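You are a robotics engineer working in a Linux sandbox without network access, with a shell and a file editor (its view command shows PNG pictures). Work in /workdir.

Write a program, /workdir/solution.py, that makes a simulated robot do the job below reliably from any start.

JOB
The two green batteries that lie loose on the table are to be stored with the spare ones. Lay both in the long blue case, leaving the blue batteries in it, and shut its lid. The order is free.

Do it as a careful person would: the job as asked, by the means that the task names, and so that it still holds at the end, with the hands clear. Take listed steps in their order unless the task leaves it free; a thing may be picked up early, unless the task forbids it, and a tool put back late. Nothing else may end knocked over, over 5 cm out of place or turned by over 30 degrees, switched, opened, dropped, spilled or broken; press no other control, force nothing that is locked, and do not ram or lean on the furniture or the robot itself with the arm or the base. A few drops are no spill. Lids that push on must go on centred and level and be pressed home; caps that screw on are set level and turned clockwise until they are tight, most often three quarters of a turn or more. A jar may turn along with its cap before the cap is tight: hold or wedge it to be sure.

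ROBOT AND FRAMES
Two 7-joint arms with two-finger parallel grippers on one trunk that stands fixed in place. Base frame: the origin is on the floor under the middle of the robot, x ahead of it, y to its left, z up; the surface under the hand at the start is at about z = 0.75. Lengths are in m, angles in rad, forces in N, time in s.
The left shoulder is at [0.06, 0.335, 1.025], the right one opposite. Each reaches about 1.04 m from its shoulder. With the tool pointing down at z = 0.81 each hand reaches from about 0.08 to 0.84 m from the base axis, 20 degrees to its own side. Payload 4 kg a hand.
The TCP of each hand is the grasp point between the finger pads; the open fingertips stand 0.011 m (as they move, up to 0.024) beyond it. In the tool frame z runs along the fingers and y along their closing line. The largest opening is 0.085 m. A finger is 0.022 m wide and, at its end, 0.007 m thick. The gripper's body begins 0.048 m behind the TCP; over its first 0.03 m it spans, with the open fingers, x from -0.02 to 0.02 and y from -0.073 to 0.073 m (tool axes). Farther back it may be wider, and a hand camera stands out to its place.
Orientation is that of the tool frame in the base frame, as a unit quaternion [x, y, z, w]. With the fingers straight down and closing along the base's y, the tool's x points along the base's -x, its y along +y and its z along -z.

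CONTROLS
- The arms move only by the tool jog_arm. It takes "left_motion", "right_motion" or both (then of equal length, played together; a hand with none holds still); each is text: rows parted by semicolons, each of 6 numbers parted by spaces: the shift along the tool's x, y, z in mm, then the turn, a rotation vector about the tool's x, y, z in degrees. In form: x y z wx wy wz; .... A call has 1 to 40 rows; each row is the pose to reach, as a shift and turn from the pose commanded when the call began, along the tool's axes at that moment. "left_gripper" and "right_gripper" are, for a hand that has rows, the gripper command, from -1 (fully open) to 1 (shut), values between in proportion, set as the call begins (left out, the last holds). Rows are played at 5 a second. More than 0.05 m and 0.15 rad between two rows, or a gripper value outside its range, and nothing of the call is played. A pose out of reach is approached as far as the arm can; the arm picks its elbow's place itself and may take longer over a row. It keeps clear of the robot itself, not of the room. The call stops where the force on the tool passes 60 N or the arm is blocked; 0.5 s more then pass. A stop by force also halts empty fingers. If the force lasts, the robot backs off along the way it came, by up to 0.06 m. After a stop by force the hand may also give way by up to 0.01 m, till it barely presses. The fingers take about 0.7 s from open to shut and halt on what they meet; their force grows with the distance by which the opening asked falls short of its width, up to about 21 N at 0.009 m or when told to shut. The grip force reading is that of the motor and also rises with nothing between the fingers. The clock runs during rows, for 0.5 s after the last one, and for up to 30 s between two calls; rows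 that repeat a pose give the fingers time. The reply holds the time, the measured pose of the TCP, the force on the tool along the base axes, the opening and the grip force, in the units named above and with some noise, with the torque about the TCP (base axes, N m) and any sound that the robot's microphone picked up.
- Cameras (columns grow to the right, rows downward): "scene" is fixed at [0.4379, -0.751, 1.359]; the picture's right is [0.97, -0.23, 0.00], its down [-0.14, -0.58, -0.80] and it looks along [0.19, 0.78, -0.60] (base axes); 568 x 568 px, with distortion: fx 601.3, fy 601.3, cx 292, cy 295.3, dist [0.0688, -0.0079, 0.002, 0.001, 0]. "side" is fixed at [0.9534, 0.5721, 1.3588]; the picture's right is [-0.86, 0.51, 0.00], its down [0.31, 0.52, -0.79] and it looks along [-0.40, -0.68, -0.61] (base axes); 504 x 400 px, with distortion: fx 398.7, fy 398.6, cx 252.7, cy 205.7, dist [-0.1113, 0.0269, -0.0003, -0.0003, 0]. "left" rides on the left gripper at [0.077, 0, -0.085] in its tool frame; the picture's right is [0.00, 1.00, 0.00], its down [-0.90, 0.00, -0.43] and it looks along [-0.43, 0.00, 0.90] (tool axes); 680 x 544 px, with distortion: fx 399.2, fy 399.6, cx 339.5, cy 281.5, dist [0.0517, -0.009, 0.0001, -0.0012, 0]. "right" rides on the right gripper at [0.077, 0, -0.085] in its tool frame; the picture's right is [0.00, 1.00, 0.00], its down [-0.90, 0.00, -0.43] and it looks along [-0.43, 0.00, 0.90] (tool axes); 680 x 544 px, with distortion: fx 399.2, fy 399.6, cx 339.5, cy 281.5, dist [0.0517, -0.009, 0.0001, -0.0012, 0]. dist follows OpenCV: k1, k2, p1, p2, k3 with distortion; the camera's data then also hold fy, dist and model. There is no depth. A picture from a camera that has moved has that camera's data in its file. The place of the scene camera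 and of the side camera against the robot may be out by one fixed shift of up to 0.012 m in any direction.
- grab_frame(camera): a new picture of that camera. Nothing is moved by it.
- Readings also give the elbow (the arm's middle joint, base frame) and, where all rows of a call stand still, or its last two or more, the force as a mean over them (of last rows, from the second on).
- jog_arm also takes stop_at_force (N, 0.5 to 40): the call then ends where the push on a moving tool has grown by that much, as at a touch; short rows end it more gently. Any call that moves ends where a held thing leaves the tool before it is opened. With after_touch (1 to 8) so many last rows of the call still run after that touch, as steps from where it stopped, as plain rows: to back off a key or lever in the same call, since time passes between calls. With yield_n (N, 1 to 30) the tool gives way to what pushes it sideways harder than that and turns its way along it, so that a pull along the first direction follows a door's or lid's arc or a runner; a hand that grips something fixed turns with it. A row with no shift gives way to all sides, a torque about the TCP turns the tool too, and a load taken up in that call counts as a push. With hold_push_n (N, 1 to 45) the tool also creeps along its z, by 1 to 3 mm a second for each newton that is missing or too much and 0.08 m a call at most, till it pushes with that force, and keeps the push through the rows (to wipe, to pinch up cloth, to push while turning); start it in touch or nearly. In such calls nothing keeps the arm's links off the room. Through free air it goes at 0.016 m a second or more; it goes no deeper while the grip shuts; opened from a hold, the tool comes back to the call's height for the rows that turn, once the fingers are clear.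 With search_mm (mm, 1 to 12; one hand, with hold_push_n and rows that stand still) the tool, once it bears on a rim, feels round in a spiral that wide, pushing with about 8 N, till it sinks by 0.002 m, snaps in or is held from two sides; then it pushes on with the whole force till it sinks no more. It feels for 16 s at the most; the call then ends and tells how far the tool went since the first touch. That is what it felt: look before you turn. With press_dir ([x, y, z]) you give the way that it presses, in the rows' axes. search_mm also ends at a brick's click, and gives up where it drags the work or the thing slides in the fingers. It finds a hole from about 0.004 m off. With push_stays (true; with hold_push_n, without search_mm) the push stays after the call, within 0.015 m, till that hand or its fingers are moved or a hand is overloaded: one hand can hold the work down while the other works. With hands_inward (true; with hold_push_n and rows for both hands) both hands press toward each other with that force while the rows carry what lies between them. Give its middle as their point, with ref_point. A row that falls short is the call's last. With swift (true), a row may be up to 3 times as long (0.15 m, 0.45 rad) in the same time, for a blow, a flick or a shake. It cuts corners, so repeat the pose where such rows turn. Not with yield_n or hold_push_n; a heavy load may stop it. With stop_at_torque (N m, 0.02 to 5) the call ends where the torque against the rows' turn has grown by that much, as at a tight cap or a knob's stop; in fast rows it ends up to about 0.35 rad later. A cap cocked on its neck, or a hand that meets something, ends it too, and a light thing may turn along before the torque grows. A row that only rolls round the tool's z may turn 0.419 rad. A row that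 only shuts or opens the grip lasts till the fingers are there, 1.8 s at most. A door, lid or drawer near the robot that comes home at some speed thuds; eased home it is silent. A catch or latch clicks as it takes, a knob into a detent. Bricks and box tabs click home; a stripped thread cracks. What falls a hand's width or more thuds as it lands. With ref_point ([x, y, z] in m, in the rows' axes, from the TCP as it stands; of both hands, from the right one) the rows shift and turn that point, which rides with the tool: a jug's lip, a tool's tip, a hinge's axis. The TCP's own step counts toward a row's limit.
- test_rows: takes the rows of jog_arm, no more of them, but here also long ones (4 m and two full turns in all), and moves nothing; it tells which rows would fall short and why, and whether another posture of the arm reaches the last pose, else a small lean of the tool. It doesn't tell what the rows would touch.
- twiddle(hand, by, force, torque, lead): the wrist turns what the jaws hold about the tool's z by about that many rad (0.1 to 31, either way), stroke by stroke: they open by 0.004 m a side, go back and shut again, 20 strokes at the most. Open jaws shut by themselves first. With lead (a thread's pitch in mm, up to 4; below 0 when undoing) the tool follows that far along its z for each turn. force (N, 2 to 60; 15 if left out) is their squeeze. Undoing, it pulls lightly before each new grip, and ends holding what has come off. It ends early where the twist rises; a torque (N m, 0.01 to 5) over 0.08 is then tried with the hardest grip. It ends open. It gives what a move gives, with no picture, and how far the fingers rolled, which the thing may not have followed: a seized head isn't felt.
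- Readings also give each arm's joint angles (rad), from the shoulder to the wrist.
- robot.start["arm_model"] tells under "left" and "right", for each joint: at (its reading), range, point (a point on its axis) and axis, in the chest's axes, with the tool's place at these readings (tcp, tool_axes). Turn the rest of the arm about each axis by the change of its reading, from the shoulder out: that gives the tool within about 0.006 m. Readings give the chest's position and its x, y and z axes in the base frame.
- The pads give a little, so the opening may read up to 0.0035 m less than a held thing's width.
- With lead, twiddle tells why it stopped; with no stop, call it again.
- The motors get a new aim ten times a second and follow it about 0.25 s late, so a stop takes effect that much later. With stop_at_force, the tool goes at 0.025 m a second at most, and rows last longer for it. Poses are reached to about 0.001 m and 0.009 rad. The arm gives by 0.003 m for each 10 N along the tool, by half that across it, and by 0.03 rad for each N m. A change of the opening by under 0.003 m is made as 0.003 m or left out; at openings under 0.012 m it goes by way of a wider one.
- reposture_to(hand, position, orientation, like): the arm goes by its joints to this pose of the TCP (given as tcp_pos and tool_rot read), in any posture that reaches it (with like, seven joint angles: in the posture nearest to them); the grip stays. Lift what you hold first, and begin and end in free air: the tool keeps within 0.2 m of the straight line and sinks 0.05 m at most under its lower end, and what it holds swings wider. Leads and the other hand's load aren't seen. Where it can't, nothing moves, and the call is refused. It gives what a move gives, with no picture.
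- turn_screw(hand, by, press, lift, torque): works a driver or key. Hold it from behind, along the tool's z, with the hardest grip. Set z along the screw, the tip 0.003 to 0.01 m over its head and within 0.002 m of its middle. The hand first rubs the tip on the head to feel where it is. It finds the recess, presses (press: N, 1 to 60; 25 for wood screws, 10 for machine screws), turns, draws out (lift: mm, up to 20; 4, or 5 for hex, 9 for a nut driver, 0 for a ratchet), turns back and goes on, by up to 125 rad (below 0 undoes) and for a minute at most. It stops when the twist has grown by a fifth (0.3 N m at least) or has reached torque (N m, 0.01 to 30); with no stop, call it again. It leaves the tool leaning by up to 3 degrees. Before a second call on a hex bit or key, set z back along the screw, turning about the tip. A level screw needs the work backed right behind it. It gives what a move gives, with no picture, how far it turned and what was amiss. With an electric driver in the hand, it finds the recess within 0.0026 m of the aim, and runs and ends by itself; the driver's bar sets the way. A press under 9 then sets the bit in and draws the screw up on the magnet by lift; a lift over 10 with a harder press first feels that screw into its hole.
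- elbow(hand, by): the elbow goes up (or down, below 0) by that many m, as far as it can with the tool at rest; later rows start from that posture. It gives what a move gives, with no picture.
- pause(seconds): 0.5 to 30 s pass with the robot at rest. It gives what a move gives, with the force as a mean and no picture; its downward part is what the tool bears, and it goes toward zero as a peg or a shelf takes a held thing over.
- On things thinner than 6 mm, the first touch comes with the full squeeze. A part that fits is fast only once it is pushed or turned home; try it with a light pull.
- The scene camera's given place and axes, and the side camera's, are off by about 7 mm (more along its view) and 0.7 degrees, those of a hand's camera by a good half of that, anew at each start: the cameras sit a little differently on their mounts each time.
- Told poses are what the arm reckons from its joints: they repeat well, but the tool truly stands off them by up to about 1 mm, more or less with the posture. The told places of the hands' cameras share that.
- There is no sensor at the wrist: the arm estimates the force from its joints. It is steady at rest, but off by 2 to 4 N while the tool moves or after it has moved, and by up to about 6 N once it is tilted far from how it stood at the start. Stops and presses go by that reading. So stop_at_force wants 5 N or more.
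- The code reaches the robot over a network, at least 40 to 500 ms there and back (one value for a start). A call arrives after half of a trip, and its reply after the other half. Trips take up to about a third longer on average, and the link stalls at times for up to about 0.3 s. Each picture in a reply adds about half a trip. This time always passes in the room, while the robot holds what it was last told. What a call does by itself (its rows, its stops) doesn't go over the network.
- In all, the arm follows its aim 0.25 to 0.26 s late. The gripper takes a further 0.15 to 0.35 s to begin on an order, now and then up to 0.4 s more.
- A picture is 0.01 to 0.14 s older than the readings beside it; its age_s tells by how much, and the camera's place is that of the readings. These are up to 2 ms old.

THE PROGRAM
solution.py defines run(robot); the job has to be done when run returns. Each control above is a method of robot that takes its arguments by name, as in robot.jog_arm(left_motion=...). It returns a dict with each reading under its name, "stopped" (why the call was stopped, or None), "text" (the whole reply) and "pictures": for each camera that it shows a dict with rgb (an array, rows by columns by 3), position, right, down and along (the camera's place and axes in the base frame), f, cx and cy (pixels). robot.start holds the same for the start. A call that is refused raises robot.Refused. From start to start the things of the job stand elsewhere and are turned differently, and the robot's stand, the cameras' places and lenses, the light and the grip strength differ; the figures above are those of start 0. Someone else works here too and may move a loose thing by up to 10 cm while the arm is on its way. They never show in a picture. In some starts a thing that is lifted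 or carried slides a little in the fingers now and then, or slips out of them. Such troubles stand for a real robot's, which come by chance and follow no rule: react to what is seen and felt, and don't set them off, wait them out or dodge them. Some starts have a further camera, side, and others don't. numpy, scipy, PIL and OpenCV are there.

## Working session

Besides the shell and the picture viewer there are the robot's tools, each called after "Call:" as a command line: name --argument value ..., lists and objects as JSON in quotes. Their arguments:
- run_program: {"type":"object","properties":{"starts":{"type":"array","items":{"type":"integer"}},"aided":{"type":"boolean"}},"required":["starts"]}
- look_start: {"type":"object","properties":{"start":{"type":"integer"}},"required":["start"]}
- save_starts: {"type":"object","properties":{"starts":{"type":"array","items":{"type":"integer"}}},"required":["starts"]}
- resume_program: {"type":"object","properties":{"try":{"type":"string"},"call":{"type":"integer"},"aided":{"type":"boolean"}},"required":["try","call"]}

Start 0 reads:
t: 0.0
left_tcp_pos: [0.4348, 0.1487, 1.0683]
left_tool_rot: [0.002, 1.0, 0.0, 0.001]
left_force: [0.0, 0.0, 0.0]
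left_torque: [0.0, 0.0, 0.0]
left_grip_width: 0.0851
left_grasp_force: 0.2
left_joint angles: [-0.007, 0.316, -0.632, 1.473, 0.187, 1.412, 2.515]
left_elbow: [0.187, 0.337, 1.426]
right_tcp_pos: [0.4765, -0.2615, 1.0637]
right_tool_rot: [0.0, 1.0, 0.0, 0.001]
right_force: [0.0, 0.0, 0.0]
right_torque: [0.0, 0.0, 0.0]
right_grip_width: 0.0851
right_grasp_force: 0.0
right_joint angles: [-0.609, 0.578, -1.326, 1.456, 0.559, 1.534, 2.449]
right_elbow: [0.2379, -0.467, 1.3811]
chest position: [0.0001, 0.0, 1.0248]
chest axes: [[1.0, -0.0002, 0.0], [0.0002, 1.0, 0.0], [0.0, 0.0, 1.0]]
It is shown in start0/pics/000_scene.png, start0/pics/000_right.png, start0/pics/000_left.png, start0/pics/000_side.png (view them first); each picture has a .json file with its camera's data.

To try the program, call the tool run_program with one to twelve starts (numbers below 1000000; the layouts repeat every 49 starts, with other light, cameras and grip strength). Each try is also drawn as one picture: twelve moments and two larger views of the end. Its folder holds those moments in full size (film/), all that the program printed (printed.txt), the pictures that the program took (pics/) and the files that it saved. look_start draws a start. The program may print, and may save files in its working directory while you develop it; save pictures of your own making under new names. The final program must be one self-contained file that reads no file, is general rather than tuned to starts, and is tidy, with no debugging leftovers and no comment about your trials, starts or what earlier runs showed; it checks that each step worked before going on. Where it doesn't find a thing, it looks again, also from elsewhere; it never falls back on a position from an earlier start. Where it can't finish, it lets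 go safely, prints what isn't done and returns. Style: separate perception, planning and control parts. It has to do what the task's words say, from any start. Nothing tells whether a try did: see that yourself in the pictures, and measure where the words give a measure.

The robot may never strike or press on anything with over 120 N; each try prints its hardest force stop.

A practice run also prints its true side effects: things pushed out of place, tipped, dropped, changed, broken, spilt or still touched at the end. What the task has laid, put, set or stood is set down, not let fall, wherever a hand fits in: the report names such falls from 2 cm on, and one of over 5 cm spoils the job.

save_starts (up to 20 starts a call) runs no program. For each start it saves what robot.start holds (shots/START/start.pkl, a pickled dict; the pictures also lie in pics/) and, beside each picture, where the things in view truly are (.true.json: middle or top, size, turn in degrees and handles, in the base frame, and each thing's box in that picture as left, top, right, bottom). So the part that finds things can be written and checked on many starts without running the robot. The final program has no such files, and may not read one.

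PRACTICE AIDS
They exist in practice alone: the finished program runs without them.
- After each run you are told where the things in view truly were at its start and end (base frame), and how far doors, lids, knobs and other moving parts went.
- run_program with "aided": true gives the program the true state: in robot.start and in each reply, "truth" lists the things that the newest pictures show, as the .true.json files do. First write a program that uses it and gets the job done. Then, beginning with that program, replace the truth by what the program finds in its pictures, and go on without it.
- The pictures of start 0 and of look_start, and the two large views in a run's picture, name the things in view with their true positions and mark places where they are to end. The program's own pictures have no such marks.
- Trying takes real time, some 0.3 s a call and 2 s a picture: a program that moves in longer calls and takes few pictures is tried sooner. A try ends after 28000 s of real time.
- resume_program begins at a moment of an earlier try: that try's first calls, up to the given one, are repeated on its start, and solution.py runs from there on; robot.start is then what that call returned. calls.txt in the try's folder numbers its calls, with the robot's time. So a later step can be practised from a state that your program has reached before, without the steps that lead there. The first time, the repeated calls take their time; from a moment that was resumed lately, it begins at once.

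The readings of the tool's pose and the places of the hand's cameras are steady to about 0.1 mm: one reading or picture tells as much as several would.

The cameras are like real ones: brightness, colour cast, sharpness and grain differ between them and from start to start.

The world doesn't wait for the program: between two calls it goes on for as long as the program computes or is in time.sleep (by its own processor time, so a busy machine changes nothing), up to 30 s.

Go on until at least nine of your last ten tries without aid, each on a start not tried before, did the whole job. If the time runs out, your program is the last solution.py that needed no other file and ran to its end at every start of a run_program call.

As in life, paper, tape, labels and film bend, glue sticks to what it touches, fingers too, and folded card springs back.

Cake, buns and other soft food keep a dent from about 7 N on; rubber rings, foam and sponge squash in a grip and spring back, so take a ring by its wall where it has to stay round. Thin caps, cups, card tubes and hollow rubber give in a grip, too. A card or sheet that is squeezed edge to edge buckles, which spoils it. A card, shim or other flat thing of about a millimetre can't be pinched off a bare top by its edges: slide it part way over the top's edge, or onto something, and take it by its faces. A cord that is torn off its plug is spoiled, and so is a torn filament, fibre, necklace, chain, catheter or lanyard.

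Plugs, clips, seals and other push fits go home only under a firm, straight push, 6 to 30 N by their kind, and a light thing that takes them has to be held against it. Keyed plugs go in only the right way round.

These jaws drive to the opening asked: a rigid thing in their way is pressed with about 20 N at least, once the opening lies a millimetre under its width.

```bash
cd /workdir; ls -laR . | head -50; cat start0/pics/*.json; nproc; free -g; python3 -c "import cv2, scipy, numpy; print(cv2.__version__, scipy.__version__, numpy.__version__)"; pip list 2>/dev/null
```

```text
.:
total 16
drwxr-xr-x  4 agent agent 4096 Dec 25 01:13 .
drwxr-xr-x 22 root  root  4096 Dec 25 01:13 ..
drwxr-xr-x  2 agent agent 4096 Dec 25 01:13 pics
drwxr-xr-x  3 agent agent 4096 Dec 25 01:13 start0

./pics:
total 8
drwxr-xr-x 2 agent agent 4096 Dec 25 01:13 .
drwxr-xr-x 4 agent agent 4096 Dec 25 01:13 ..

./start0:
total 12
drwxr-xr-x 3 agent agent 4096 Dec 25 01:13 .
drwxr-xr-x 4 agent agent 4096 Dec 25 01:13 ..
drwxr-xr-x 2 agent agent 4096 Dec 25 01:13 pics

./start0/pics:
total 1408
drwxr-xr-x 2 agent agent   4096 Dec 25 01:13 .
drwxr-xr-x 3 agent agent   4096 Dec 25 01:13 ..
-rw-r--r-- 1 agent agent    271 Jan  1  1970 000_left.json
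-rw-r--r-- 1 agent agent 423262 Jan  1  1970 000_left.png
-rw-r--r-- 1 agent agent    272 Jan  1  1970 000_right.json
-rw-r--r-- 1 agent agent 360609 Jan  1  1970 000_right.png
-rw-r--r-- 1 agent agent    272 Jan  1  1970 000_scene.json
-rw-r--r-- 1 agent agent 355735 Jan  1  1970 000_scene.png
-rw-r--r-- 1 agent agent    276 Jan  1  1970 000_side.json
-rw-r--r-- 1 agent agent 269000 Jan  1  1970 000_side.png
{"position": [0.3575, 0.1497, 1.153], "right": [0.0034, 1.0, -0.0], "down": [0.9015, -0.0031, 0.4327], "along": [0.4327, -0.0015, -0.9015], "f": 399.2, "cx": 339.5, "cy": 281.5, "fy": 399.6, "dist": [0.0517, -0.009, 0.0001, -0.0012, 0], "model": "radial", "age_s": 0.045}{"position": [0.3993, -0.2615, 1.1478], "right": [0.0007, 1.0, 0.0014], "down": [0.902, -0.0012, 0.4319], "along": [0.4319, 0.0011, -0.902], "f": 399.2, "cx": 339.5, "cy": 281.5, "fy": 399.6, "dist": [0.0517, -0.009, 0.0001, -0.0012, 0], "model": "radial", "age_s": 0.025}{"position": [0.4379, -0.751, 1.359], "right": [0.9723, -0.2338, 0.0], "down": [-0.1404, -0.5837, -0.7998], "along": [0.187, 0.7776, -0.6003], "f": 601.3, "cx": 292.0, "cy": 295.3, "fy": 601.3, "dist": [0.0688, -0.0079, 0.002, 0.001, 0], "model": "radial", "age_s": 0.088}{"position": [0.9534, 0.5721, 1.3588], "right": [-0.8623, 0.5063, 0.0], "down": [0.3078, 0.5243, -0.7939], "along": [-0.402, -0.6847, -0.608], "f": 398.7, "cx": 252.7, "cy": 205.7, "fy": 398.6, "dist": [-0.1113, 0.0269, -0.0003, -0.0003, 0], "model": "radial", "age_s": 0.062}2
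               total        used        free      shared  buff/cache   available
Mem:               3           0           3           0           0           3
Swap:              0           0           0
4.12.0 1.16.1 2.3.5
```

View /workdir/start0/pics/000_scene.png

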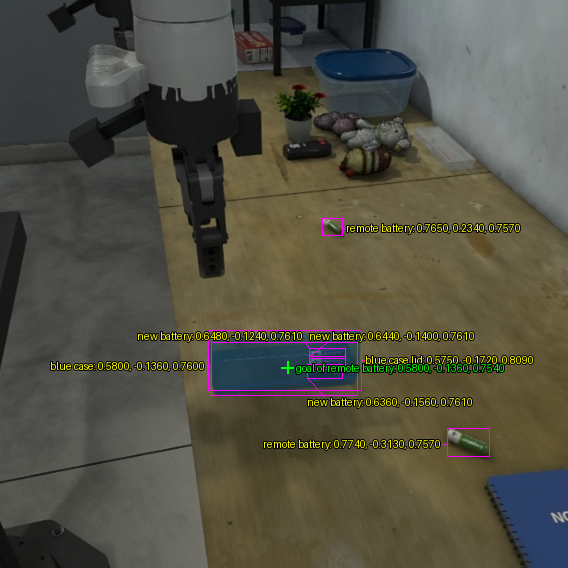

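View /workdir/start0/pics/000_right.png

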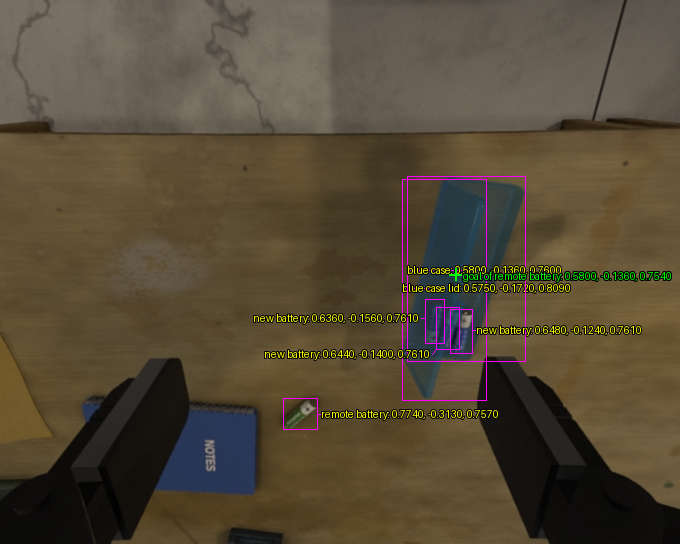

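View /workdir/start0/pics/000_left.png

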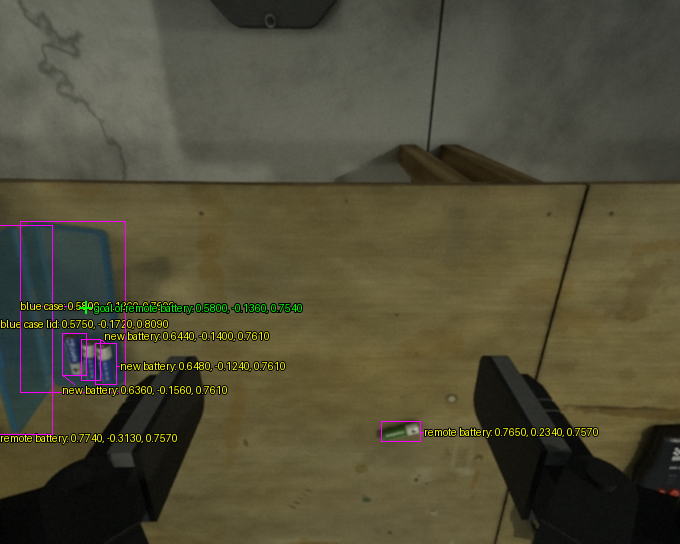

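View /workdir/start0/pics/000_side.png

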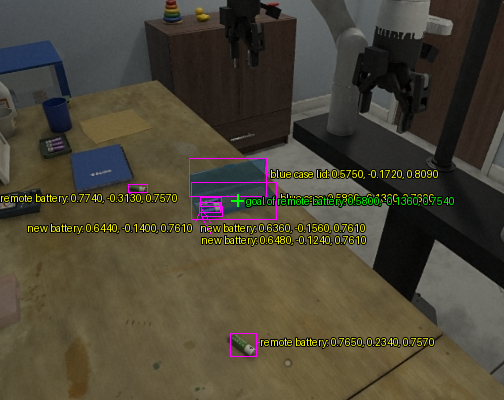

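Call:
save_starts --starts '[0,1,2,3,4,5,6,7,8,9,10,11,12,13,14,15,16,17,18,19]'

```text
shots/0: start.pkl, pics/000_scene.true.json, pics/000_right.true.json, pics/000_left.true.json, pics/000_side.true.json
shots/1: start.pkl, pics/000_scene.true.json, pics/000_right.true.json, pics/000_left.true.json, pics/000_side.true.json
shots/2: start.pkl, pics/000_scene.true.json, pics/000_right.true.json, pics/000_left.true.json, pics/000_side.true.json
shots/3: start.pkl, pics/000_scene.true.json, pics/000_right.true.json, pics/000_left.true.json, pics/000_side.true.json
shots/4: start.pkl, pics/000_scene.true.json, pics/000_right.true.json, pics/000_left.true.json, pics/000_side.true.json
shots/5: start.pkl, pics/000_scene.true.json, pics/000_right.true.json, pics/000_left.true.json, pics/000_side.true.json
shots/6: start.pkl, pics/000_scene.true.json, pics/000_right.true.json, pics/000_left.true.json, pics/000_side.true.json
shots/7: start.pkl, pics/000_scene.true.json, pics/000_right.true.json, pics/000_left.true.json, pics/000_side.true.json
shots/8: start.pkl, pics/000_scene.true.json, pics/000_right.true.json, pics/000_left.true.json, pics/000_side.true.json
shots/9: start.pkl, pics/000_scene.true.json, pics/000_right.true.json, pics/000_left.true.json, pics/000_side.true.json
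shots/10: start.pkl, pics/000_scene.true.json, pics/000_right.true.json, pics/000_left.true.json, pics/000_side.true.json
shots/11: start.pkl, pics/000_scene.true.json, pics/000_right.true.json, pics/000_left.true.json, pics/000_side.true.json
shots/12: start.pkl, pics/000_scene.true.json, pics/000_right.true.json, pics/000_left.true.json, pics/000_side.true.json
shots/13: start.pkl, pics/000_scene.true.json, pics/000_right.true.json, pics/000_left.true.json, pics/000_side.true.json
shots/14: start.pkl, pics/000_scene.true.json, pics/000_right.true.json, pics/000_left.true.json, pics/000_side.true.json
shots/15: start.pkl, pics/000_scene.true.json, pics/000_right.true.json, pics/000_left.true.json, pics/000_side.true.json
shots/16: start.pkl, pics/000_scene.true.json, pics/000_right.true.json, pics/000_left.true.json, pics/000_side.true.json
shots/17: start.pkl, pics/000_scene.true.json, pics/000_right.true.json, pics/000_left.true.json, pics/000_side.true.json
shots/18: start.pkl, pics/000_scene.true.json, pics/000_right.true.json, pics/000_left.true.json, pics/000_side.true.json
shots/19: start.pkl, pics/000_scene.true.json, pics/000_right.true.json, pics/000_left.true.json, pics/000_side.true.json
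```

```bash
cd /workdir; ls -R shots/0; cat shots/0/pics/000_right.true.json; echo; cat shots/1/pics/000_scene.true.json; echo; python3 -c "
import pickle
d=pickle.load(open('shots/0/start.pkl','rb'))
for k,v in d.items():
    if k=='pictures':
        for c,p in v.items(): print(c,{a:(b.shape if a=='rgb' else b) for a,b in p.items()})
    else: print(k,repr(v))
"
```

```text
shots/0:
pics
start.pkl

shots/0/pics:
000_left.json
000_left.png
000_left.true.json
000_right.json
000_right.png
000_right.true.json
000_scene.json
000_scene.png
000_scene.true.json
000_side.json
000_side.png
000_side.true.json
{"time_s": 0.0, "things": [{"name": "remote battery", "centre": [0.774, -0.313, 0.757], "size": [0.05, 0.014, 0.014], "yaw": 136.0, "tilt": 0, "foot_top_z": [0.75, 0.764], "box": [283, 398, 317, 429]}, {"name": "blue case", "top": [0.58, -0.136, 0.754], "size": [0.192, 0.066], "yaw": 173.0}, {"name": "remote battery", "centre": [0.765, 0.234, 0.757], "size": [0.05, 0.014, 0.014], "yaw": 109.0, "tilt": 0, "foot_top_z": [0.75, 0.764]}, {"name": "blue case lid", "centre": [0.575, -0.172, 0.809], "handles": [[0.577, -0.162, 0.848]], "moves": "turns", "axis": [0.99, -0.13, 0.0], "pivot": [0.575, -0.173, 0.77], "now": 79.9, "shut_open": [0.0, 95.0], "box": [402, 179, 486, 400]}, {"name": "blue case", "centre": [0.58, -0.136, 0.76], "size": [0.2, 0.074, 0.02], "yaw": 173.0, "tilt": 0, "foot_top_z": [0.75, 0.77], "box": [407, 176, 525, 361]}, {"name": "new battery", "centre": [0.636, -0.156, 0.761], "size": [0.05, 0.014, 0.014], "yaw": -3.0, "tilt": 7, "foot_top_z": [0.753, 0.769], "box": [425, 299, 444, 343]}, {"name": "new battery", "centre": [0.644, -0.14, 0.761], "size": [0.05, 0.014, 0.014], "yaw": 172.0, "tilt": 7, "foot_top_z": [0.753, 0.769], "box": [436, 307, 459, 349]},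 {"name": "new battery", "centre": [0.648, -0.124, 0.761], "size": [0.05, 0.014, 0.014], "yaw": 175.0, "tilt": 7, "foot_top_z": [0.753, 0.769], "box": [450, 309, 472, 353]}]}
{"time_s": 0.0, "things": [{"name": "remote battery", "centre": [0.667, -0.171, 0.757], "size": [0.05, 0.014, 0.014], "yaw": -49.0, "tilt": 0, "foot_top_z": [0.75, 0.764], "box": [316, 481, 343, 524]}, {"name": "blue case", "top": [0.54, -0.051, 0.754], "size": [0.192, 0.066], "yaw": 5.0}, {"name": "remote battery", "centre": [0.798, 0.251, 0.757], "size": [0.05, 0.014, 0.014], "yaw": 179.0, "tilt": 0, "foot_top_z": [0.75, 0.764], "box": [478, 271, 513, 288]}, {"name": "blue case lid", "centre": [0.537, -0.015, 0.809], "handles": [[0.538, -0.025, 0.848]], "moves": "turns", "axis": [-1.0, -0.09, 0.0], "pivot": [0.537, -0.014, 0.77], "now": 79.9, "shut_open": [0.0, 95.0], "box": [196, 320, 347, 377]}, {"name": "new battery", "centre": [0.476, -0.077, 0.761], "size": [0.05, 0.014, 0.014], "yaw": 7.0, "tilt": 7, "foot_top_z": [0.753, 0.769], "box": [195, 383, 233, 399]}, {"name": "new battery", "centre": [0.477, -0.061, 0.761], "size": [0.05, 0.014, 0.014], "yaw": 4.0, "tilt": 7, "foot_top_z": [0.753, 0.769], "box": [200, 372, 238, 390]}, {"name": "new battery", "centre": [0.481, -0.043, 0.761], "size": [0.05, 0.014, 0.014], "yaw": -171.0, "tilt": 7, "foot_top_z": [0.753, 0.769], "box": [210, 365, 247, 380]}, {"name": "blue case", "centre": [0.54, -0.051, 0.76], "size": [0.2, 0.074, 0.02], "yaw": 5.0, "tilt": 0, "foot_top_z": [0.75, 0.77], "box": [187, 350, 344, 431]}]}
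stopped None
text 't: 0.0\nleft_tcp_pos: [0.4348, 0.1487, 1.0683]\nleft_tool_rot: [0.002, 1.0, 0.0, 0.001]\nleft_force: [0.0, 0.0, 0.0]\nleft_torque: [0.0, 0.0, 0.0]\nleft_grip_width: 0.0851\nleft_grasp_force: 0.2\nleft_joint angles: [-0.007, 0.316, -0.632, 1.473, 0.187, 1.412, 2.515]\nleft_elbow: [0.187, 0.337, 1.426]\nright_tcp_pos: [0.4765, -0.2615, 1.0637]\nright_tool_rot: [0.0, 1.0, 0.0, 0.001]\nright_force: [0.0, 0.0, 0.0]\nright_torque: [0.0, 0.0, 0.0]\nright_grip_width: 0.0851\nright_grasp_force: 0.0\nright_joint angles: [-0.609, 0.578, -1.326, 1.456, 0.559, 1.534, 2.449]\nright_elbow: [0.2379, -0.467, 1.3811]\nchest position: [0.0001, 0.0, 1.0248]\nchest axes: [[1.0, -0.0002, 0.0], [0.0002, 1.0, 0.0], [0.0, 0.0, 1.0]]'
t 0.0
left_tcp_pos [0.4348, 0.1487, 1.0683]
left_tool_rot [0.002, 1.0, 0.0, 0.001]
left_force [0.0, 0.0, 0.0]
left_torque [0.0, 0.0, 0.0]
left_grip_width 0.0851
left_grasp_force 0.2
left_joint angles [-0.007, 0.316, -0.632, 1.473, 0.187, 1.412, 2.515]
left_elbow [0.187, 0.337, 1.426]
right_tcp_pos [0.4765, -0.2615, 1.0637]
right_tool_rot [0.0, 1.0, 0.0, 0.001]
right_force [0.0, 0.0, 0.0]
right_torque [0.0, 0.0, 0.0]
right_grip_width 0.0851
right_grasp_force 0.0
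right_joint angles [-0.609, 0.578, -1.326, 1.456, 0.559, 1.534, 2.449]
right_elbow [0.2379, -0.467, 1.3811]
chest position [0.0001, 0.0, 1.0248]
chest axes [[1.0, -0.0002, 0.0], [0.0002, 1.0, 0.0], [0.0, 0.0, 1.0]]
scene {'position': array([ 0.4379, -0.751 ,  1.359 ]), 'right': array([ 0.9723, -0.2338,  0.    ]), 'down': array([-0.1404, -0.5837, -0.7998]), 'along': array([ 0.187 ,  0.7776, -0.6003]), 'f': 601.3, 'cx': 292.0, 'cy': 295.3, 'fy': 601.3, 'dist': array([ 0.0688, -0.0079,  0.002 ,  0.001 ,  0.    ]), 'model': 'radial', 'age_s': 0.088, 'rgb': (568, 568, 3)}
right {'position': array([ 0.3993, -0.2615,  1.1478]), 'right': array([7.0e-04, 1.0e+00, 1.4e-03]), 'down': array([ 0.902 , -0.0012,  0.4319]), 'along': array([ 0.4319,  0.0011, -0.902 ]), 'f': 399.2, 'cx': 339.5, 'cy': 281.5, 'fy': 399.6, 'dist': array([ 0.0517, -0.009 ,  0.0001, -0.0012,  0.    ]), 'model': 'radial', 'age_s': 0.025, 'rgb': (544, 680, 3)}
left {'position': array([0.3575, 0.1497, 1.153 ]), 'right': array([ 0.0034,  1.    , -0.    ]), 'down': array([ 0.9015, -0.0031,  0.4327]), 'along': array([ 0.4327, -0.0015, -0.9015]), 'f': 399.2, 'cx': 339.5, 'cy': 281.5, 'fy': 399.6, 'dist': array([ 0.0517, -0.009 ,  0.0001, -0.0012,  0.    ]), 'model': 'radial', 'age_s': 0.045, 'rgb': (544, 680, 3)}
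side {'position': array([0.9534, 0.5721, 1.3588]), 'right': array([-0.8623,  0.5063,  0.    ]), 'down': array([ 0.3078,  0.5243, -0.7939]), 'along': array([-0.402 , -0.6847, -0.608 ]), 'f': 398.7, 'cx': 252.7, 'cy': 205.7, 'fy': 398.6, 'dist': array([-0.1113,  0.0269, -0.0003, -0.0003,  0.    ]), 'model': 'radial', 'age_s': 0.062, 'rgb': (400, 504, 3)}
arm_model {'left': {'at': [-0.00698, 0.31608, -0.63163, 1.47306, 0.18745, 1.41145, 2.5145], 'range': [[-3.05433, 3.05433], [-2.19911, 2.19911], [-3.05433, 3.05433], [0.03491, 2.53073], [-3.05433, 3.05433], [-2.04204, 2.04204], [-3.05433, 3.05433]], 'point': [[0.06, 0.33, -0.1284], [0.06, 0.3354, 0.0], [0.1253, 0.3422, 0.2], [0.1871, 0.3375, 0.4011], [0.3499, 0.211, 0.3696], [0.4343, 0.1492, 0.3529], [0.4345, 0.1489, 0.1855]], 'axis': [[0.0, 0.0, -1.0], [-0.007, 1.0, 0.0], [0.3108, 0.0022, 0.9505], [0.5556, 0.8109, -0.1835], [0.7978, -0.5821, -0.1569], [0.5895, 0.8078, 0.0006], [0.0018, -0.0006, -1.0]], 'slides': [False, False, False, False, False, False, False], 'tcp': [0.4348, 0.1489, 0.0434], 'tool_axes': [[-1.0, 0.0033, -0.0018], [0.0033, 1.0, -0.0006], [0.0018, -0.0006, -1.0]]}, 'right': {'at': [-0.60947, 0.57718, -1.32575, 1.45508, 0.55851, 1.53502, 2.448], 'range': [[-3.05433, 3.05433], [-2.19911, 2.19911], [-3.05433, 3.05433], [0.03491, 2.53073], [-3.05433, 3.05433], [-2.04204, 2.04204], [-3.05433, 3.05433]], 'point': [[0.06, -0.33, -0.1284], [0.0569, -0.3344, 0.0], [0.1474, -0.4054, 0.1763], [0.2382, -0.4668, 0.356], [0.3951, -0.3295, 0.3521], [0.4764, -0.2618, 0.3484], [0.4764, -0.2615, 0.181]], 'axis': [[0.0, 0.0, 1.0], [0.5725, 0.8199, 0.0], [-0.4474, 0.3124, -0.838], [-0.5277, 0.6643, 0.5294], [-0.7689, -0.6385, 0.0348], [-0.6389, 0.7693, -0.0002], [-0.0009, -0.0005, 1.0]], 'slides': [False, False, False, False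, False, False, False], 'tcp': [0.4766, -0.2615, 0.0389], 'tool_axes': [[-1.0, 0.0005, -0.0009], [0.0005, 1.0, 0.0005], [0.0009, 0.0005, -1.0]]}}
```

Call:
save_starts --starts '[20,21,22,23,24,25,26,27,28,29,30,31,32,33,34,35,36,37,38,39]'

```text
shots/20: start.pkl, pics/000_scene.true.json, pics/000_right.true.json, pics/000_left.true.json, pics/000_side.true.json
shots/21: start.pkl, pics/000_scene.true.json, pics/000_right.true.json, pics/000_left.true.json, pics/000_side.true.json
shots/22: start.pkl, pics/000_scene.true.json, pics/000_right.true.json, pics/000_left.true.json, pics/000_side.true.json
shots/23: start.pkl, pics/000_scene.true.json, pics/000_right.true.json, pics/000_left.true.json, pics/000_side.true.json
shots/24: start.pkl, pics/000_scene.true.json, pics/000_right.true.json, pics/000_left.true.json, pics/000_side.true.json
shots/25: start.pkl, pics/000_scene.true.json, pics/000_right.true.json, pics/000_left.true.json, pics/000_side.true.json
shots/26: start.pkl, pics/000_scene.true.json, pics/000_right.true.json, pics/000_left.true.json, pics/000_side.true.json
shots/27: start.pkl, pics/000_scene.true.json, pics/000_right.true.json, pics/000_left.true.json, pics/000_side.true.json
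shots/28: start.pkl, pics/000_scene.true.json, pics/000_right.true.json, pics/000_left.true.json, pics/000_side.true.json
shots/29: start.pkl, pics/000_scene.true.json, pics/000_right.true.json, pics/000_left.true.json, pics/000_side.true.json
shots/30: start.pkl, pics/000_scene.true.json, pics/000_right.true.json, pics/000_left.true.json, pics/000_side.true.json
shots/31: start.pkl, pics/000_scene.true.json, pics/000_right.true.json, pics/000_left.true.json, pics/000_side.true.json
shots/32: start.pkl, pics/000_scene.true.json, pics/000_right.true.json, pics/000_left.true.json, pics/000_side.true.json
shots/33: start.pkl, pics/000_scene.true.json, pics/000_right.true.json, pics/000_left.true.json, pics/000_side.true.json
shots/34: start.pkl, pics/000_scene.true.json, pics/000_right.true.json, pics/000_left.true.json, pics/000_side.true.json
shots/35: start.pkl, pics/000_scene.true.json, pics/000_right.true.json, pics/000_left.true.json, pics/000_side.true.json
shots/36: start.pkl, pics/000_scene.true.json, pics/000_right.true.json, pics/000_left.true.json, pics/000_side.true.json
shots/37: start.pkl, pics/000_scene.true.json, pics/000_right.true.json, pics/000_left.true.json, pics/000_side.true.json
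shots/38: start.pkl, pics/000_scene.true.json, pics/000_right.true.json, pics/000_left.true.json, pics/000_side.true.json
shots/39: start.pkl, pics/000_scene.true.json, pics/000_right.true.json, pics/000_left.true.json, pics/000_side.true.json
```

Call:
save_starts --starts '[40,41,42,43,44,45,46,47,48]'

```text
shots/40: start.pkl, pics/000_scene.true.json, pics/000_right.true.json, pics/000_left.true.json, pics/000_side.true.json
shots/41: start.pkl, pics/000_scene.true.json, pics/000_right.true.json, pics/000_left.true.json, pics/000_side.true.json
shots/42: start.pkl, pics/000_scene.true.json, pics/000_right.true.json, pics/000_left.true.json, pics/000_side.true.json
shots/43: start.pkl, pics/000_scene.true.json, pics/000_right.true.json, pics/000_left.true.json, pics/000_side.true.json
shots/44: start.pkl, pics/000_scene.true.json, pics/000_right.true.json, pics/000_left.true.json, pics/000_side.true.json
shots/45: start.pkl, pics/000_scene.true.json, pics/000_right.true.json, pics/000_left.true.json, pics/000_side.true.json
shots/46: start.pkl, pics/000_scene.true.json, pics/000_right.true.json, pics/000_left.true.json, pics/000_side.true.json
shots/47: start.pkl, pics/000_scene.true.json, pics/000_right.true.json, pics/000_left.true.json, pics/000_side.true.json
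shots/48: start.pkl, pics/000_scene.true.json, pics/000_right.true.json, pics/000_left.true.json, pics/000_side.true.json
```

```bash
cd /workdir; cat > summ.py <<'E'
import json,pickle,glob,numpy as np
for s in range(49):
    d=pickle.load(open(f'shots/{s}/start.pkl','rb'))
    t=json.load(open(f'shots/{s}/pics/000_scene.true.json'))['things']
    allt={}
    for c in d['pictures']:
        for x in json.load(open(f'shots/{s}/pics/000_{c}.true.json'))['things']:
            k=(x['name'],tuple(x.get('centre',x.get('top'))))
            allt.setdefault(k,x)
            if 'box' in x: allt[k].setdefault('cams',[]).append(c[:2])
    T=list(allt.values())
    b=[x for x in T if x['name']=='remote battery']
    c=[x for x in T if x['name']=='blue case' and 'centre' in x][0]
    l=[x for x in T if x['name']=='blue case lid'][0]
    n=[x for x in T if x['name']=='new battery']
    a=np.radians(c['yaw']);R=np.array([[np.cos(a),np.sin(a)],[-np.sin(a),np.cos(a)]])
    loc=lambda p:np.round(R@(np.array(p[:2])-c['centre'][:2])*1000).astype(int).tolist()
    print(s,'case',c['centre'],c['size'],c['yaw'],''.join(c.get('cams',[])),'lid',l['now'],loc(l['pivot']),'new',[loc(x['centre']) for x in n],'| ',[(x['centre'],x['yaw'],''.join(x.get('cams',[]))) for x in b], set(x['name'] for x in T)-{'remote battery','blue case','blue case lid','new battery'})
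E
python3 summ.py
```

```text
0 case [0.58, -0.136, 0.76] [0.2, 0.074, 0.02] 173.0 scrilesi lid 79.9 [0, 37] new [[-58, 13], [-64, -4], [-66, -20]] |  [([0.774, -0.313, 0.757], 136.0, 'scrilesi'), ([0.765, 0.234, 0.757], 109.0, 'sclesi')] set()
1 case [0.54, -0.051, 0.76] [0.2, 0.074, 0.02] 5.0 scrilesi lid 79.9 [0, 37] new [[-66, -20], [-64, -4], [-58, 13]] |  [([0.667, -0.171, 0.757], -49.0, 'scrilesi'), ([0.798, 0.251, 0.757], 179.0, 'sclesi')] set()
2 case [0.744, -0.047, 0.76] [0.2, 0.074, 0.02] 50.0 sclesi lid 79.9 [0, 38] new [[-58, 13], [-64, -4], [-66, -20]] |  [([0.821, -0.282, 0.757], -132.0, 'scsi'), ([0.965, 0.219, 0.757], -142.0, 'sclesi')] set()
3 case [0.627, -0.094, 0.76] [0.2, 0.074, 0.02] 88.0 scrilesi lid 79.9 [0, 38] new [[-58, 13], [-64, -4], [-66, -20]] |  [([0.93, 0.025, 0.757], 74.0, 'scrilesi'), ([0.617, 0.083, 0.757], -6.0, 'scrilesi')] set()Traceback (most recent call last):
  File "/workdir/summ.py", line 13, in <module>
    c=[x for x in T if x['name']=='blue case' and 'centre' in x][0]
      ~~~~~~~~~~~~~~~~~~~~~~~~~~~~~~~~~~~~~~~~~~~~~~~~~~~~~~~~~~^^^
IndexError: list index out of range
```

```bash
cd /workdir; python3 -c "
import pickle,numpy as np
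for s in range(49):
    d=pickle.load(open(f'shots/{s}/start.pkl','rb'))
    P=d['pictures']
    print(s,d['left_tcp_pos'],d['right_tcp_pos'],d['left_tool_rot'],d['chest position'],[(c,P[c]['rgb'].shape[:2],P[c]['f']) for c in P],np.round(P['scene']['position'],2))
"
```

```text
0 [0.4348, 0.1487, 1.0683] [0.4765, -0.2615, 1.0637] [0.002, 1.0, 0.0, 0.001] [0.0001, 0.0, 1.0248] [('scene', (568, 568), 601.3), ('right', (544, 680), 399.2), ('left', (544, 680), 399.2), ('side', (400, 504), 398.7)] [ 0.44 -0.75  1.36]
1 [0.4177, 0.1917, 1.0893] [0.4675, -0.2775, 1.0565] [0.001, 1.0, 0.0, 0.0] [0.0002, 0.0001, 1.0248] [('scene', (568, 568), 694.7), ('right', (544, 680), 399.2), ('left', (544, 680), 399.2), ('side', (400, 504), 487.9)] [ 0.74 -0.52  1.56]
2 [0.5263, 0.1349, 0.9989] [0.3831, -0.6754, 1.0192] [0.001, 1.0, 0.0, 0.0] [-0.0001, 0.0, 1.0248] [('scene', (568, 568), 558.9), ('right', (544, 680), 399.2), ('left', (544, 680), 399.2), ('side', (400, 504), 309.3)] [ 0.74 -1.04  1.47]
3 [0.4916, 0.2306, 1.002] [0.4906, -0.2343, 1.0139] [0.0, 1.0, -0.001, 0.0] [0.0001, -0.0002, 1.025] [('scene', (568, 568), 558.3), ('right', (544, 680), 399.2), ('left', (544, 680), 399.2), ('side', (400, 504), 440.0)] [ 1.02 -0.47  1.41]
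4 [0.5085, 0.191, 1.0289] [0.507, -0.1962, 1.0077] [0.001, 1.0, 0.0, 0.001] [0.0001, -0.0, 1.0248] [('scene', (568, 568), 567.7), ('right', (544, 680), 399.2), ('left', (544, 680), 399.2), ('side', (400, 504), 463.6)] [ 0.85 -0.43  1.54]
5 [0.4693, 0.2738, 1.0171] [0.4409, -0.129, 1.0862] [0.0, 1.0, 0.0, 0.0] [0.0002, -0.0001, 1.0247] [('scene', (568, 568), 533.5), ('right', (544, 680), 399.2), ('left', (544, 680), 399.2), ('side', (400, 504), 358.4)] [ 1.07 -0.17  1.56]
6 [0.4923, 0.2304, 1.0446] [0.4144, -0.1999, 1.0808] [0.0, 1.0, 0.0, 0.0] [0.0, 0.0001, 1.0246] [('scene', (568, 568), 607.5), ('right', (544, 680), 399.2), ('left', (544, 680), 399.2), ('side', (400, 504), 389.0)] [ 0.7  -0.51  1.5 ]
7 [0.4961, 0.3376, 1.034] [0.5235, -0.1447, 1.009] [0.001, 1.0, 0.0, 0.0] [-0.0002, 0.0001, 1.0248] [('scene', (568, 568), 743.9), ('right', (544, 680), 399.2), ('left', (544, 680), 399.2), ('side', (400, 504), 487.9)] [0.65 0.58 1.56]
8 [0.5079, 0.3087, 1.0439] [0.4625, -0.5784, 1.0329] [0.0, 1.0, -0.001, 0.0] [-0.0, -0.0, 1.0247] [('scene', (568, 568), 673.6), ('right', (544, 680), 399.2), ('left', (544, 680), 399.2), ('side', (400, 504), 435.5)] [0.75 0.55 1.5 ]
9 [0.5172, 0.4156, 1.0607] [0.4439, -0.1192, 1.06] [0.0, 1.0, 0.0, 0.0] [0.0, 0.0001, 1.0247] [('scene', (568, 568), 531.7), ('right', (544, 680), 399.2), ('left', (544, 680), 399.2), ('side', (400, 504), 382.0)] [0.99 0.45 1.56]
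10 [0.4849, 0.2455, 1.0221] [0.4993, -0.2144, 1.0405] [0.002, 1.0, 0.001, 0.001] [-0.0001, 0.0001, 1.0248] [('scene', (568, 568), 693.8), ('right', (544, 680), 399.2), ('left', (544, 680), 399.2), ('side', (400, 504), 472.5)] [0.71 0.5  1.45]
11 [0.4558, 0.0604, 1.0196] [0.468, -0.2753, 1.0383] [0.0, 1.0, 0.0, 0.0] [0.0001, 0.0001, 1.0248] [('scene', (568, 568), 608.3), ('right', (544, 680), 399.2), ('left', (544, 680), 399.2), ('side', (400, 504), 444.2)] [0.98 0.51 1.36]
12 [0.4933, 0.2285, 1.0301] [0.4386, -0.1389, 1.0834] [0.0, 1.0, 0.0, 0.0] [0.0001, -0.0, 1.0248] [('scene', (568, 568), 639.3), ('right', (544, 680), 399.2), ('left', (544, 680), 399.2), ('side', (400, 504), 469.8)] [ 1.06 -0.18  1.49]
13 [0.5355, 0.3258, 1.0062] [0.441, -0.6113, 1.0649] [0.0, 1.0, 0.0, 0.0] [-0.0001, 0.0002, 1.0248] [('scene', (568, 568), 643.2), ('right', (544, 680), 399.2), ('left', (544, 680), 399.2), ('side', (400, 504), 487.9)] [0.59 0.63 1.5 ]
14 [0.4934, 0.2279, 1.0545] [0.4342, -0.1517, 1.0524] [0.0, 1.0, 0.0, 0.001] [-0.0, -0.0, 1.0249] [('scene', (568, 568), 639.5), ('right', (544, 680), 399.2), ('left', (544, 680), 399.2), ('side', (400, 504), 487.9)] [1.04 0.55 1.33]
15 [0.4553, 0.297, 1.0398] [0.4726, -0.5665, 1.087] [0.0, 1.0, 0.0, 0.001] [0.0, 0.0001, 1.0248] [('scene', (568, 568), 774.2), ('right', (544, 680), 399.2), ('left', (544, 680), 399.2), ('side', (400, 504), 437.4)] [0.89 1.   1.64]
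16 [0.536, 0.2697, 0.9836] [0.4977, -0.2189, 1.0543] [-0.001, 1.0, -0.002, 0.001] [0.0, -0.0, 1.0248] [('scene', (568, 568), 722.1), ('right', (544, 680), 399.2), ('left', (544, 680), 399.2), ('side', (400, 504), 472.7)] [1.   0.56 1.33]
17 [0.4499, 0.0946, 1.0768] [0.4765, -0.2614, 1.0623] [0.0, 1.0, 0.0, 0.0] [0.0, -0.0, 1.0249] [('scene', (568, 568), 606.5), ('right', (544, 680), 399.2), ('left', (544, 680), 399.2), ('side', (400, 504), 427.6)] [1.03 0.23 1.48]
18 [0.4934, 0.2281, 1.0213] [0.4945, -0.2273, 1.041] [-0.001, 1.0, 0.0, 0.0] [0.0, -0.0001, 1.0247] [('scene', (568, 568), 630.6), ('right', (544, 680), 399.2), ('left', (544, 680), 399.2), ('side', (400, 504), 487.9)] [ 0.8  -0.54  1.48]
19 [0.4441, 0.1203, 1.0904] [0.4209, -0.185, 1.0729] [-0.001, 1.0, 0.001, 0.0] [0.0001, -0.0001, 1.0248] [('scene', (568, 568), 632.9), ('right', (544, 680), 399.2), ('left', (544, 680), 399.2), ('side', (400, 504), 487.9)] [0.8  0.79 1.34]
20 [0.5222, 0.1499, 1.0275] [0.3029, -0.58, 1.0876] [0.0, 1.0, 0.0, 0.0] [-0.0, 0.0001, 1.0247] [('scene', (568, 568), 451.2), ('right', (544, 680), 399.2), ('left', (544, 680), 399.2), ('side', (400, 504), 322.0)] [ 1.06 -0.74  1.56]
21 [0.483, 0.2494, 1.0031] [0.4294, -0.1643, 1.0791] [0.0, 1.0, 0.0, 0.0] [-0.0001, 0.0001, 1.0247] [('scene', (568, 568), 646.3), ('right', (544, 680), 399.2), ('left', (544, 680), 399.2), ('side', (400, 504), 421.7)] [1.   0.47 1.37]
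22 [0.4955, 0.2222, 0.9872] [0.5061, -0.1989, 1.0407] [0.0, 1.0, -0.001, 0.0] [0.0001, 0.0, 1.0246] [('scene', (568, 568), 717.7), ('right', (544, 680), 399.2), ('left', (544, 680), 399.2), ('side', (400, 504), 400.5)] [ 0.96 -0.45  1.43]
23 [0.4938, 0.2266, 1.0435] [0.5031, -0.2059, 1.0059] [0.0, 1.0, 0.0, 0.0] [0.0001, 0.0001, 1.0247] [('scene', (568, 568), 626.5), ('right', (544, 680), 399.2), ('left', (544, 680), 399.2), ('side', (400, 504), 450.4)] [0.71 0.65 1.41]
24 [0.5028, 0.2066, 0.9985] [0.5216, -0.1525, 1.0133] [0.0, 1.0, 0.0, 0.0] [-0.0001, 0.0001, 1.0249] [('scene', (568, 568), 652.5), ('right', (544, 680), 399.2), ('left', (544, 680), 399.2), ('side', (400, 504), 444.7)] [ 0.83 -0.6   1.38]
25 [0.5402, 0.0639, 1.0719] [0.5018, -0.4056, 1.0569] [-0.002, 1.0, -0.001, -0.001] [-0.0002, 0.0, 1.0247] [('scene', (568, 568), 728.4), ('right', (544, 680), 399.2), ('left', (544, 680), 399.2), ('side', (400, 504), 373.9)] [ 0.79 -0.69  1.47]
26 [0.4924, 0.2303, 1.0614] [0.5059, -0.1982, 1.0217] [0.0, 1.0, 0.0, 0.0] [-0.0, -0.0001, 1.0248] [('scene', (568, 568), 583.6), ('right', (544, 680), 399.2), ('left', (544, 680), 399.2), ('side', (400, 504), 390.0)] [ 1.05 -0.05  1.55]
27 [0.437, 0.4495, 1.0562] [0.3744, -0.0385, 1.0214] [0.0, 1.0, 0.0, 0.0] [0.0002, -0.0, 1.0247] [('scene', (568, 568), 555.5), ('right', (544, 680), 399.2), ('left', (544, 680), 399.2), ('side', (400, 504), 487.9)] [ 0.8  -0.36  1.44]
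28 [0.4985, 0.2149, 1.0526] [0.5177, -0.1641, 1.0376] [0.001, 1.0, 0.0, 0.0] [0.0, 0.0, 1.0248] [('scene', (568, 568), 739.7), ('right', (544, 680), 399.2), ('left', (544, 680), 399.2), ('side', (400, 504), 487.9)] [0.92 0.39 1.44]
29 [0.4813, 0.2529, 1.0632] [0.4442, -0.1192, 1.0804] [-0.001, 1.0, -0.002, 0.001] [0.0003, -0.0001, 1.0249] [('scene', (568, 568), 688.7), ('right', (544, 680), 399.2), ('left', (544, 680), 399.2), ('side', (400, 504), 474.6)] [ 0.87 -0.52  1.42]
30 [0.4543, 0.2988, 1.0572] [0.4434, -0.1219, 1.0731] [0.0, 1.0, -0.001, 0.001] [0.0, 0.0001, 1.0248] [('scene', (568, 568), 628.5), ('right', (544, 680), 399.2), ('left', (544, 680), 399.2), ('side', (400, 504), 407.4)] [1.05 0.09 1.53]
31 [0.5004, 0.3075, 1.013] [0.4438, -0.1197, 1.0455] [0.0, 1.0, 0.0, 0.0] [0.0001, -0.0, 1.0248] [('scene', (568, 568), 726.6), ('right', (544, 680), 399.2), ('left', (544, 680), 399.2), ('side', (400, 504), 469.9)] [0.75 0.64 1.44]
32 [0.5443, 0.378, 0.9963] [0.4522, -0.0811, 1.0578] [0.001, 1.0, 0.001, -0.001] [-0.0, 0.0001, 1.0248] [('scene', (568, 568), 774.2), ('right', (544, 680), 399.2), ('left', (544, 680), 399.2), ('side', (400, 504), 487.9)] [0.05 0.89 1.57]
33 [0.4981, 0.2177, 1.042] [0.4324, -0.1571, 1.0871] [0.0, 1.0, 0.0, 0.001] [-0.0001, -0.0001, 1.0248] [('scene', (568, 568), 596.2), ('right', (544, 680), 399.2), ('left', (544, 680), 399.2), ('side', (400, 504), 390.1)] [ 0.77 -0.46  1.47]
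34 [0.3735, 0.0447, 1.0357] [0.4551, -0.2967, 1.0306] [0.001, 1.0, 0.0, 0.0] [-0.0, -0.0001, 1.0247] [('scene', (568, 568), 661.8), ('right', (544, 680), 399.2), ('left', (544, 680), 399.2), ('side', (400, 504), 393.4)] [0.57 0.68 1.31]
35 [0.5171, 0.1674, 1.0054] [0.4885, -0.2388, 1.0511] [0.0, 1.0, 0.0, 0.0] [-0.0001, 0.0, 1.0249] [('scene', (568, 568), 684.7), ('right', (544, 680), 399.2), ('left', (544, 680), 399.2), ('side', (400, 504), 399.0)] [ 0.93 -0.46  1.47]
36 [0.483, 0.2494, 1.0031] [0.4269, -0.6281, 0.9966] [0.0, 1.0, 0.0, 0.0] [-0.0001, -0.0002, 1.0247] [('scene', (568, 568), 774.2), ('right', (544, 680), 399.2), ('left', (544, 680), 399.2), ('side', (400, 504), 416.3)] [ 0.53 -0.79  1.62]
37 [0.4435, 0.1207, 1.0662] [0.4722, -0.2687, 1.0593] [0.0, 1.0, 0.0, 0.0] [-0.0001, -0.0002, 1.0248] [('scene', (568, 568), 534.0), ('right', (544, 680), 399.2), ('left', (544, 680), 399.2), ('side', (400, 504), 487.9)] [ 1.05 -0.19  1.52]
38 [0.451, 0.0869, 1.0765] [0.4498, -0.3056, 1.0756] [0.001, 1.0, 0.0, 0.0] [0.0001, -0.0, 1.0248] [('scene', (568, 568), 645.3), ('right', (544, 680), 399.2), ('left', (544, 680), 399.2), ('side', (400, 504), 487.9)] [0.94 0.19 1.48]
39 [0.5148, 0.1748, 1.0167] [0.4796, -0.2552, 1.0113] [0.0, 1.0, 0.0, 0.0] [-0.0001, 0.0001, 1.0249] [('scene', (568, 568), 715.4), ('right', (544, 680), 399.2), ('left', (544, 680), 399.2), ('side', (400, 504), 438.8)] [ 0.78 -0.68  1.34]
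40 [0.4367, 0.1439, 1.0499] [0.5033, -0.2044, 1.02] [0.0, 1.0, 0.0, 0.0] [0.0002, -0.0002, 1.0249] [('scene', (568, 568), 651.8), ('right', (544, 680), 399.2), ('left', (544, 680), 399.2), ('side', (400, 504), 409.5)] [0.75 0.84 1.39]
41 [0.5021, 0.2076, 1.0114] [0.5108, -0.1878, 1.0305] [0.0, 1.0, 0.001, 0.0] [0.0001, 0.0001, 1.0248] [('scene', (568, 568), 566.0), ('right', (544, 680), 399.2), ('left', (544, 680), 399.2), ('side', (400, 504), 413.7)] [1.02 0.23 1.52]
42 [0.426, 0.1737, 1.0683] [0.4241, -0.1788, 1.0876] [0.0, 1.0, 0.0, 0.0] [-0.0001, 0.0, 1.0248] [('scene', (568, 568), 681.3), ('right', (544, 680), 399.2), ('left', (544, 680), 399.2), ('side', (400, 504), 439.9)] [ 0.53 -0.66  1.47]
43 [0.4534, 0.4327, 1.0702] [0.4836, -0.5456, 0.9945] [0.001, 1.0, 0.001, 0.0] [0.0, 0.0001, 1.0247] [('scene', (568, 568), 546.9), ('right', (544, 680), 399.2), ('left', (544, 680), 399.2), ('side', (400, 504), 424.8)] [0.83 0.69 1.55]
44 [0.4674, 0.2778, 1.0841] [0.5352, -0.0933, 1.0146] [0.0, 1.0, 0.0, 0.001] [-0.0001, 0.0, 1.0249] [('scene', (568, 568), 608.0), ('right', (544, 680), 399.2), ('left', (544, 680), 399.2), ('side', (400, 504), 457.3)] [0.85 0.35 1.59]
45 [0.4317, 0.1586, 1.0748] [0.4237, -0.1793, 1.0841] [-0.001, 1.0, 0.0, 0.0] [0.0001, -0.0, 1.0248] [('scene', (568, 568), 683.7), ('right', (544, 680), 399.2), ('left', (544, 680), 399.2), ('side', (400, 504), 360.6)] [0.32 0.62 1.42]
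46 [0.4119, 0.2046, 1.0861] [0.4333, -0.1534, 1.0612] [0.0, 1.0, -0.001, 0.001] [0.0002, 0.0001, 1.0247] [('scene', (568, 568), 591.1), ('right', (544, 680), 399.2), ('left', (544, 680), 399.2), ('side', (400, 504), 418.5)] [0.89 0.57 1.45]
47 [0.4419, 0.1257, 1.0384] [0.4756, -0.2632, 1.0658] [0.001, 1.0, 0.0, 0.0] [0.0, -0.0, 1.0247] [('scene', (568, 568), 610.4), ('right', (544, 680), 399.2), ('left', (544, 680), 399.2), ('side', (400, 504), 355.5)] [ 0.84 -0.69  1.35]
48 [0.4337, 0.1553, 1.0836] [0.4297, -0.1641, 1.0815] [0.0, 1.0, 0.0, 0.0] [0.0001, -0.0001, 1.025] [('scene', (568, 568), 665.0), ('right', (544, 680), 399.2), ('left', (544, 680), 399.2), ('side', (400, 504), 487.9)] [ 1.04 -0.61  1.32]
```

```bash
cd /workdir; cat shots/4/pics/000_scene.true.json; echo; cat shots/4/pics/000_right.true.json; echo; for s in $(seq 0 48); do python3 -c "
import json,glob
n=set()
for f in glob.glob('shots/$s/pics/*.true.json'):
    n|={x['name'] for x in json.load(open(f))['things']}
print($s,sorted(n))"; done
```

```text
{"time_s": 0.0, "things": [{"name": "remote battery", "centre": [0.729, -0.176, 0.757], "size": [0.05, 0.014, 0.014], "yaw": -114.0, "tilt": 0, "foot_top_z": [0.75, 0.764], "box": [248, 445, 280, 479]}, {"name": "blue case", "top": [0.927, 0.004, 0.754], "size": [0.192, 0.066], "yaw": 109.0}, {"name": "remote battery", "centre": [0.758, 0.188, 0.757], "size": [0.05, 0.014, 0.014], "yaw": 49.0, "tilt": 0, "foot_top_z": [0.75, 0.764], "box": [340, 259, 368, 277]}, {"name": "blue case lid", "centre": [0.893, -0.008, 0.809], "handles": [[0.903, -0.005, 0.848]], "moves": "turns", "axis": [0.33, -0.94, 0.0], "pivot": [0.892, -0.008, 0.77], "now": 79.9, "shut_open": [0.0, 95.0], "box": [397, 303, 439, 453]}]}
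{"time_s": 0.0, "things": [{"name": "remote battery", "centre": [0.729, -0.176, 0.757], "size": [0.05, 0.014, 0.014], "yaw": -114.0, "tilt": 0, "foot_top_z": [0.75, 0.764], "box": [330, 383, 376, 410]}, {"name": "blue case", "top": [0.927, 0.004, 0.754], "size": [0.192, 0.066], "yaw": 109.0}, {"name": "remote battery", "centre": [0.758, 0.188, 0.757], "size": [0.05, 0.014, 0.014], "yaw": 49.0, "tilt": 0, "foot_top_z": [0.75, 0.764], "box": [663, 403, 696, 437]}, {"name": "blue case lid", "centre": [0.893, -0.008, 0.809], "handles": [[0.903, -0.005, 0.848]], "moves": "turns", "axis": [0.33, -0.94, 0.0], "pivot": [0.892, -0.008, 0.77], "now": 79.9, "shut_open": [0.0, 95.0], "box": [409, 503, 515, 566]}]}
0 ['blue case', 'blue case lid', 'new battery', 'remote battery']
1 ['blue case', 'blue case lid', 'new battery', 'remote battery']
2 ['blue case', 'blue case lid', 'new battery', 'remote battery']
3 ['blue case', 'blue case lid', 'new battery', 'remote battery']
4 ['blue case', 'blue case lid', 'remote battery']
5 ['blue case', 'blue case lid', 'new battery', 'remote battery']
6 ['blue case', 'blue case lid', 'new battery', 'remote battery']
7 ['blue case', 'blue case lid', 'new battery', 'remote battery']
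8 ['blue case', 'blue case lid', 'new battery', 'notebook', 'remote battery', 'yellow duster']
9 ['blue case', 'blue case lid', 'new battery', 'remote battery', 'remote control']
10 ['blue case', 'blue case lid', 'new battery', 'remote battery']
11 ['blue case', 'blue case lid', 'new battery', 'remote battery']
12 ['blue case', 'blue case lid', 'new battery', 'remote battery']
13 ['blue case', 'blue case lid', 'new battery', 'remote battery', 'yellow duster']
14 ['blue case', 'blue case lid', 'new battery', 'remote battery']
15 ['blue case', 'blue case lid', 'remote battery', 'yellow duster']
16 ['blue case', 'blue case lid', 'new battery', 'remote battery']
17 ['blue case', 'blue case lid', 'new battery', 'remote battery']
18 ['blue case', 'blue case lid', 'new battery', 'remote battery']
19 ['blue case', 'blue case lid', 'remote battery']
20 ['blue case', 'blue case lid', 'new battery', 'remote battery']
21 ['blue case', 'blue case lid', 'new battery', 'remote battery']
22 ['blue case', 'blue case lid', 'new battery', 'remote battery']
23 ['blue case', 'blue case lid', 'new battery', 'notebook', 'remote battery']
24 ['blue case', 'blue case lid', 'new battery', 'remote battery']
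25 ['blue case', 'blue case lid', 'new battery', 'remote battery']
26 ['blue case', 'blue case lid', 'new battery', 'remote battery']
27 ['blue case', 'blue case lid', 'new battery', 'remote battery']
28 ['blue case', 'blue case lid', 'new battery', 'remote battery']
29 ['blue case', 'blue case lid', 'remote battery']
30 ['blue case', 'blue case lid', 'new battery', 'remote battery']
31 ['blue case', 'blue case lid', 'new battery', 'remote battery']
32 ['blue case', 'blue case lid', 'forward button', 'new battery', 'plush bee', 'remote battery', 'remote control']
33 ['blue case', 'blue case lid', 'new battery', 'remote battery']
34 ['blue case', 'blue case lid', 'new battery', 'remote battery']
35 ['blue case', 'blue case lid', 'new battery', 'remote battery']
36 ['blue case', 'blue case lid', 'new battery', 'notebook', 'remote battery', 'yellow duster']
37 ['blue case', 'blue case lid', 'new battery', 'remote battery']
38 ['blue case', 'blue case lid', 'new battery', 'remote battery']
39 ['blue case', 'blue case lid', 'new battery', 'remote battery']
40 ['blue case', 'blue case lid', 'new battery', 'remote battery']
41 ['blue case', 'blue case lid', 'new battery', 'remote battery']
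42 ['blue case', 'blue case lid', 'remote battery']
43 ['blue case', 'blue case lid', 'new battery', 'remote battery']
44 ['blue case', 'blue case lid', 'forward button', 'new battery', 'plush bee', 'remote battery', 'remote control', 'reverse button']
45 ['blue case', 'blue case lid', 'remote battery']
46 ['blue case', 'blue case lid', 'remote battery']
47 ['blue case', 'blue case lid', 'new battery', 'remote battery']
48 ['blue case', 'blue case lid', 'new battery', 'remote battery']
```

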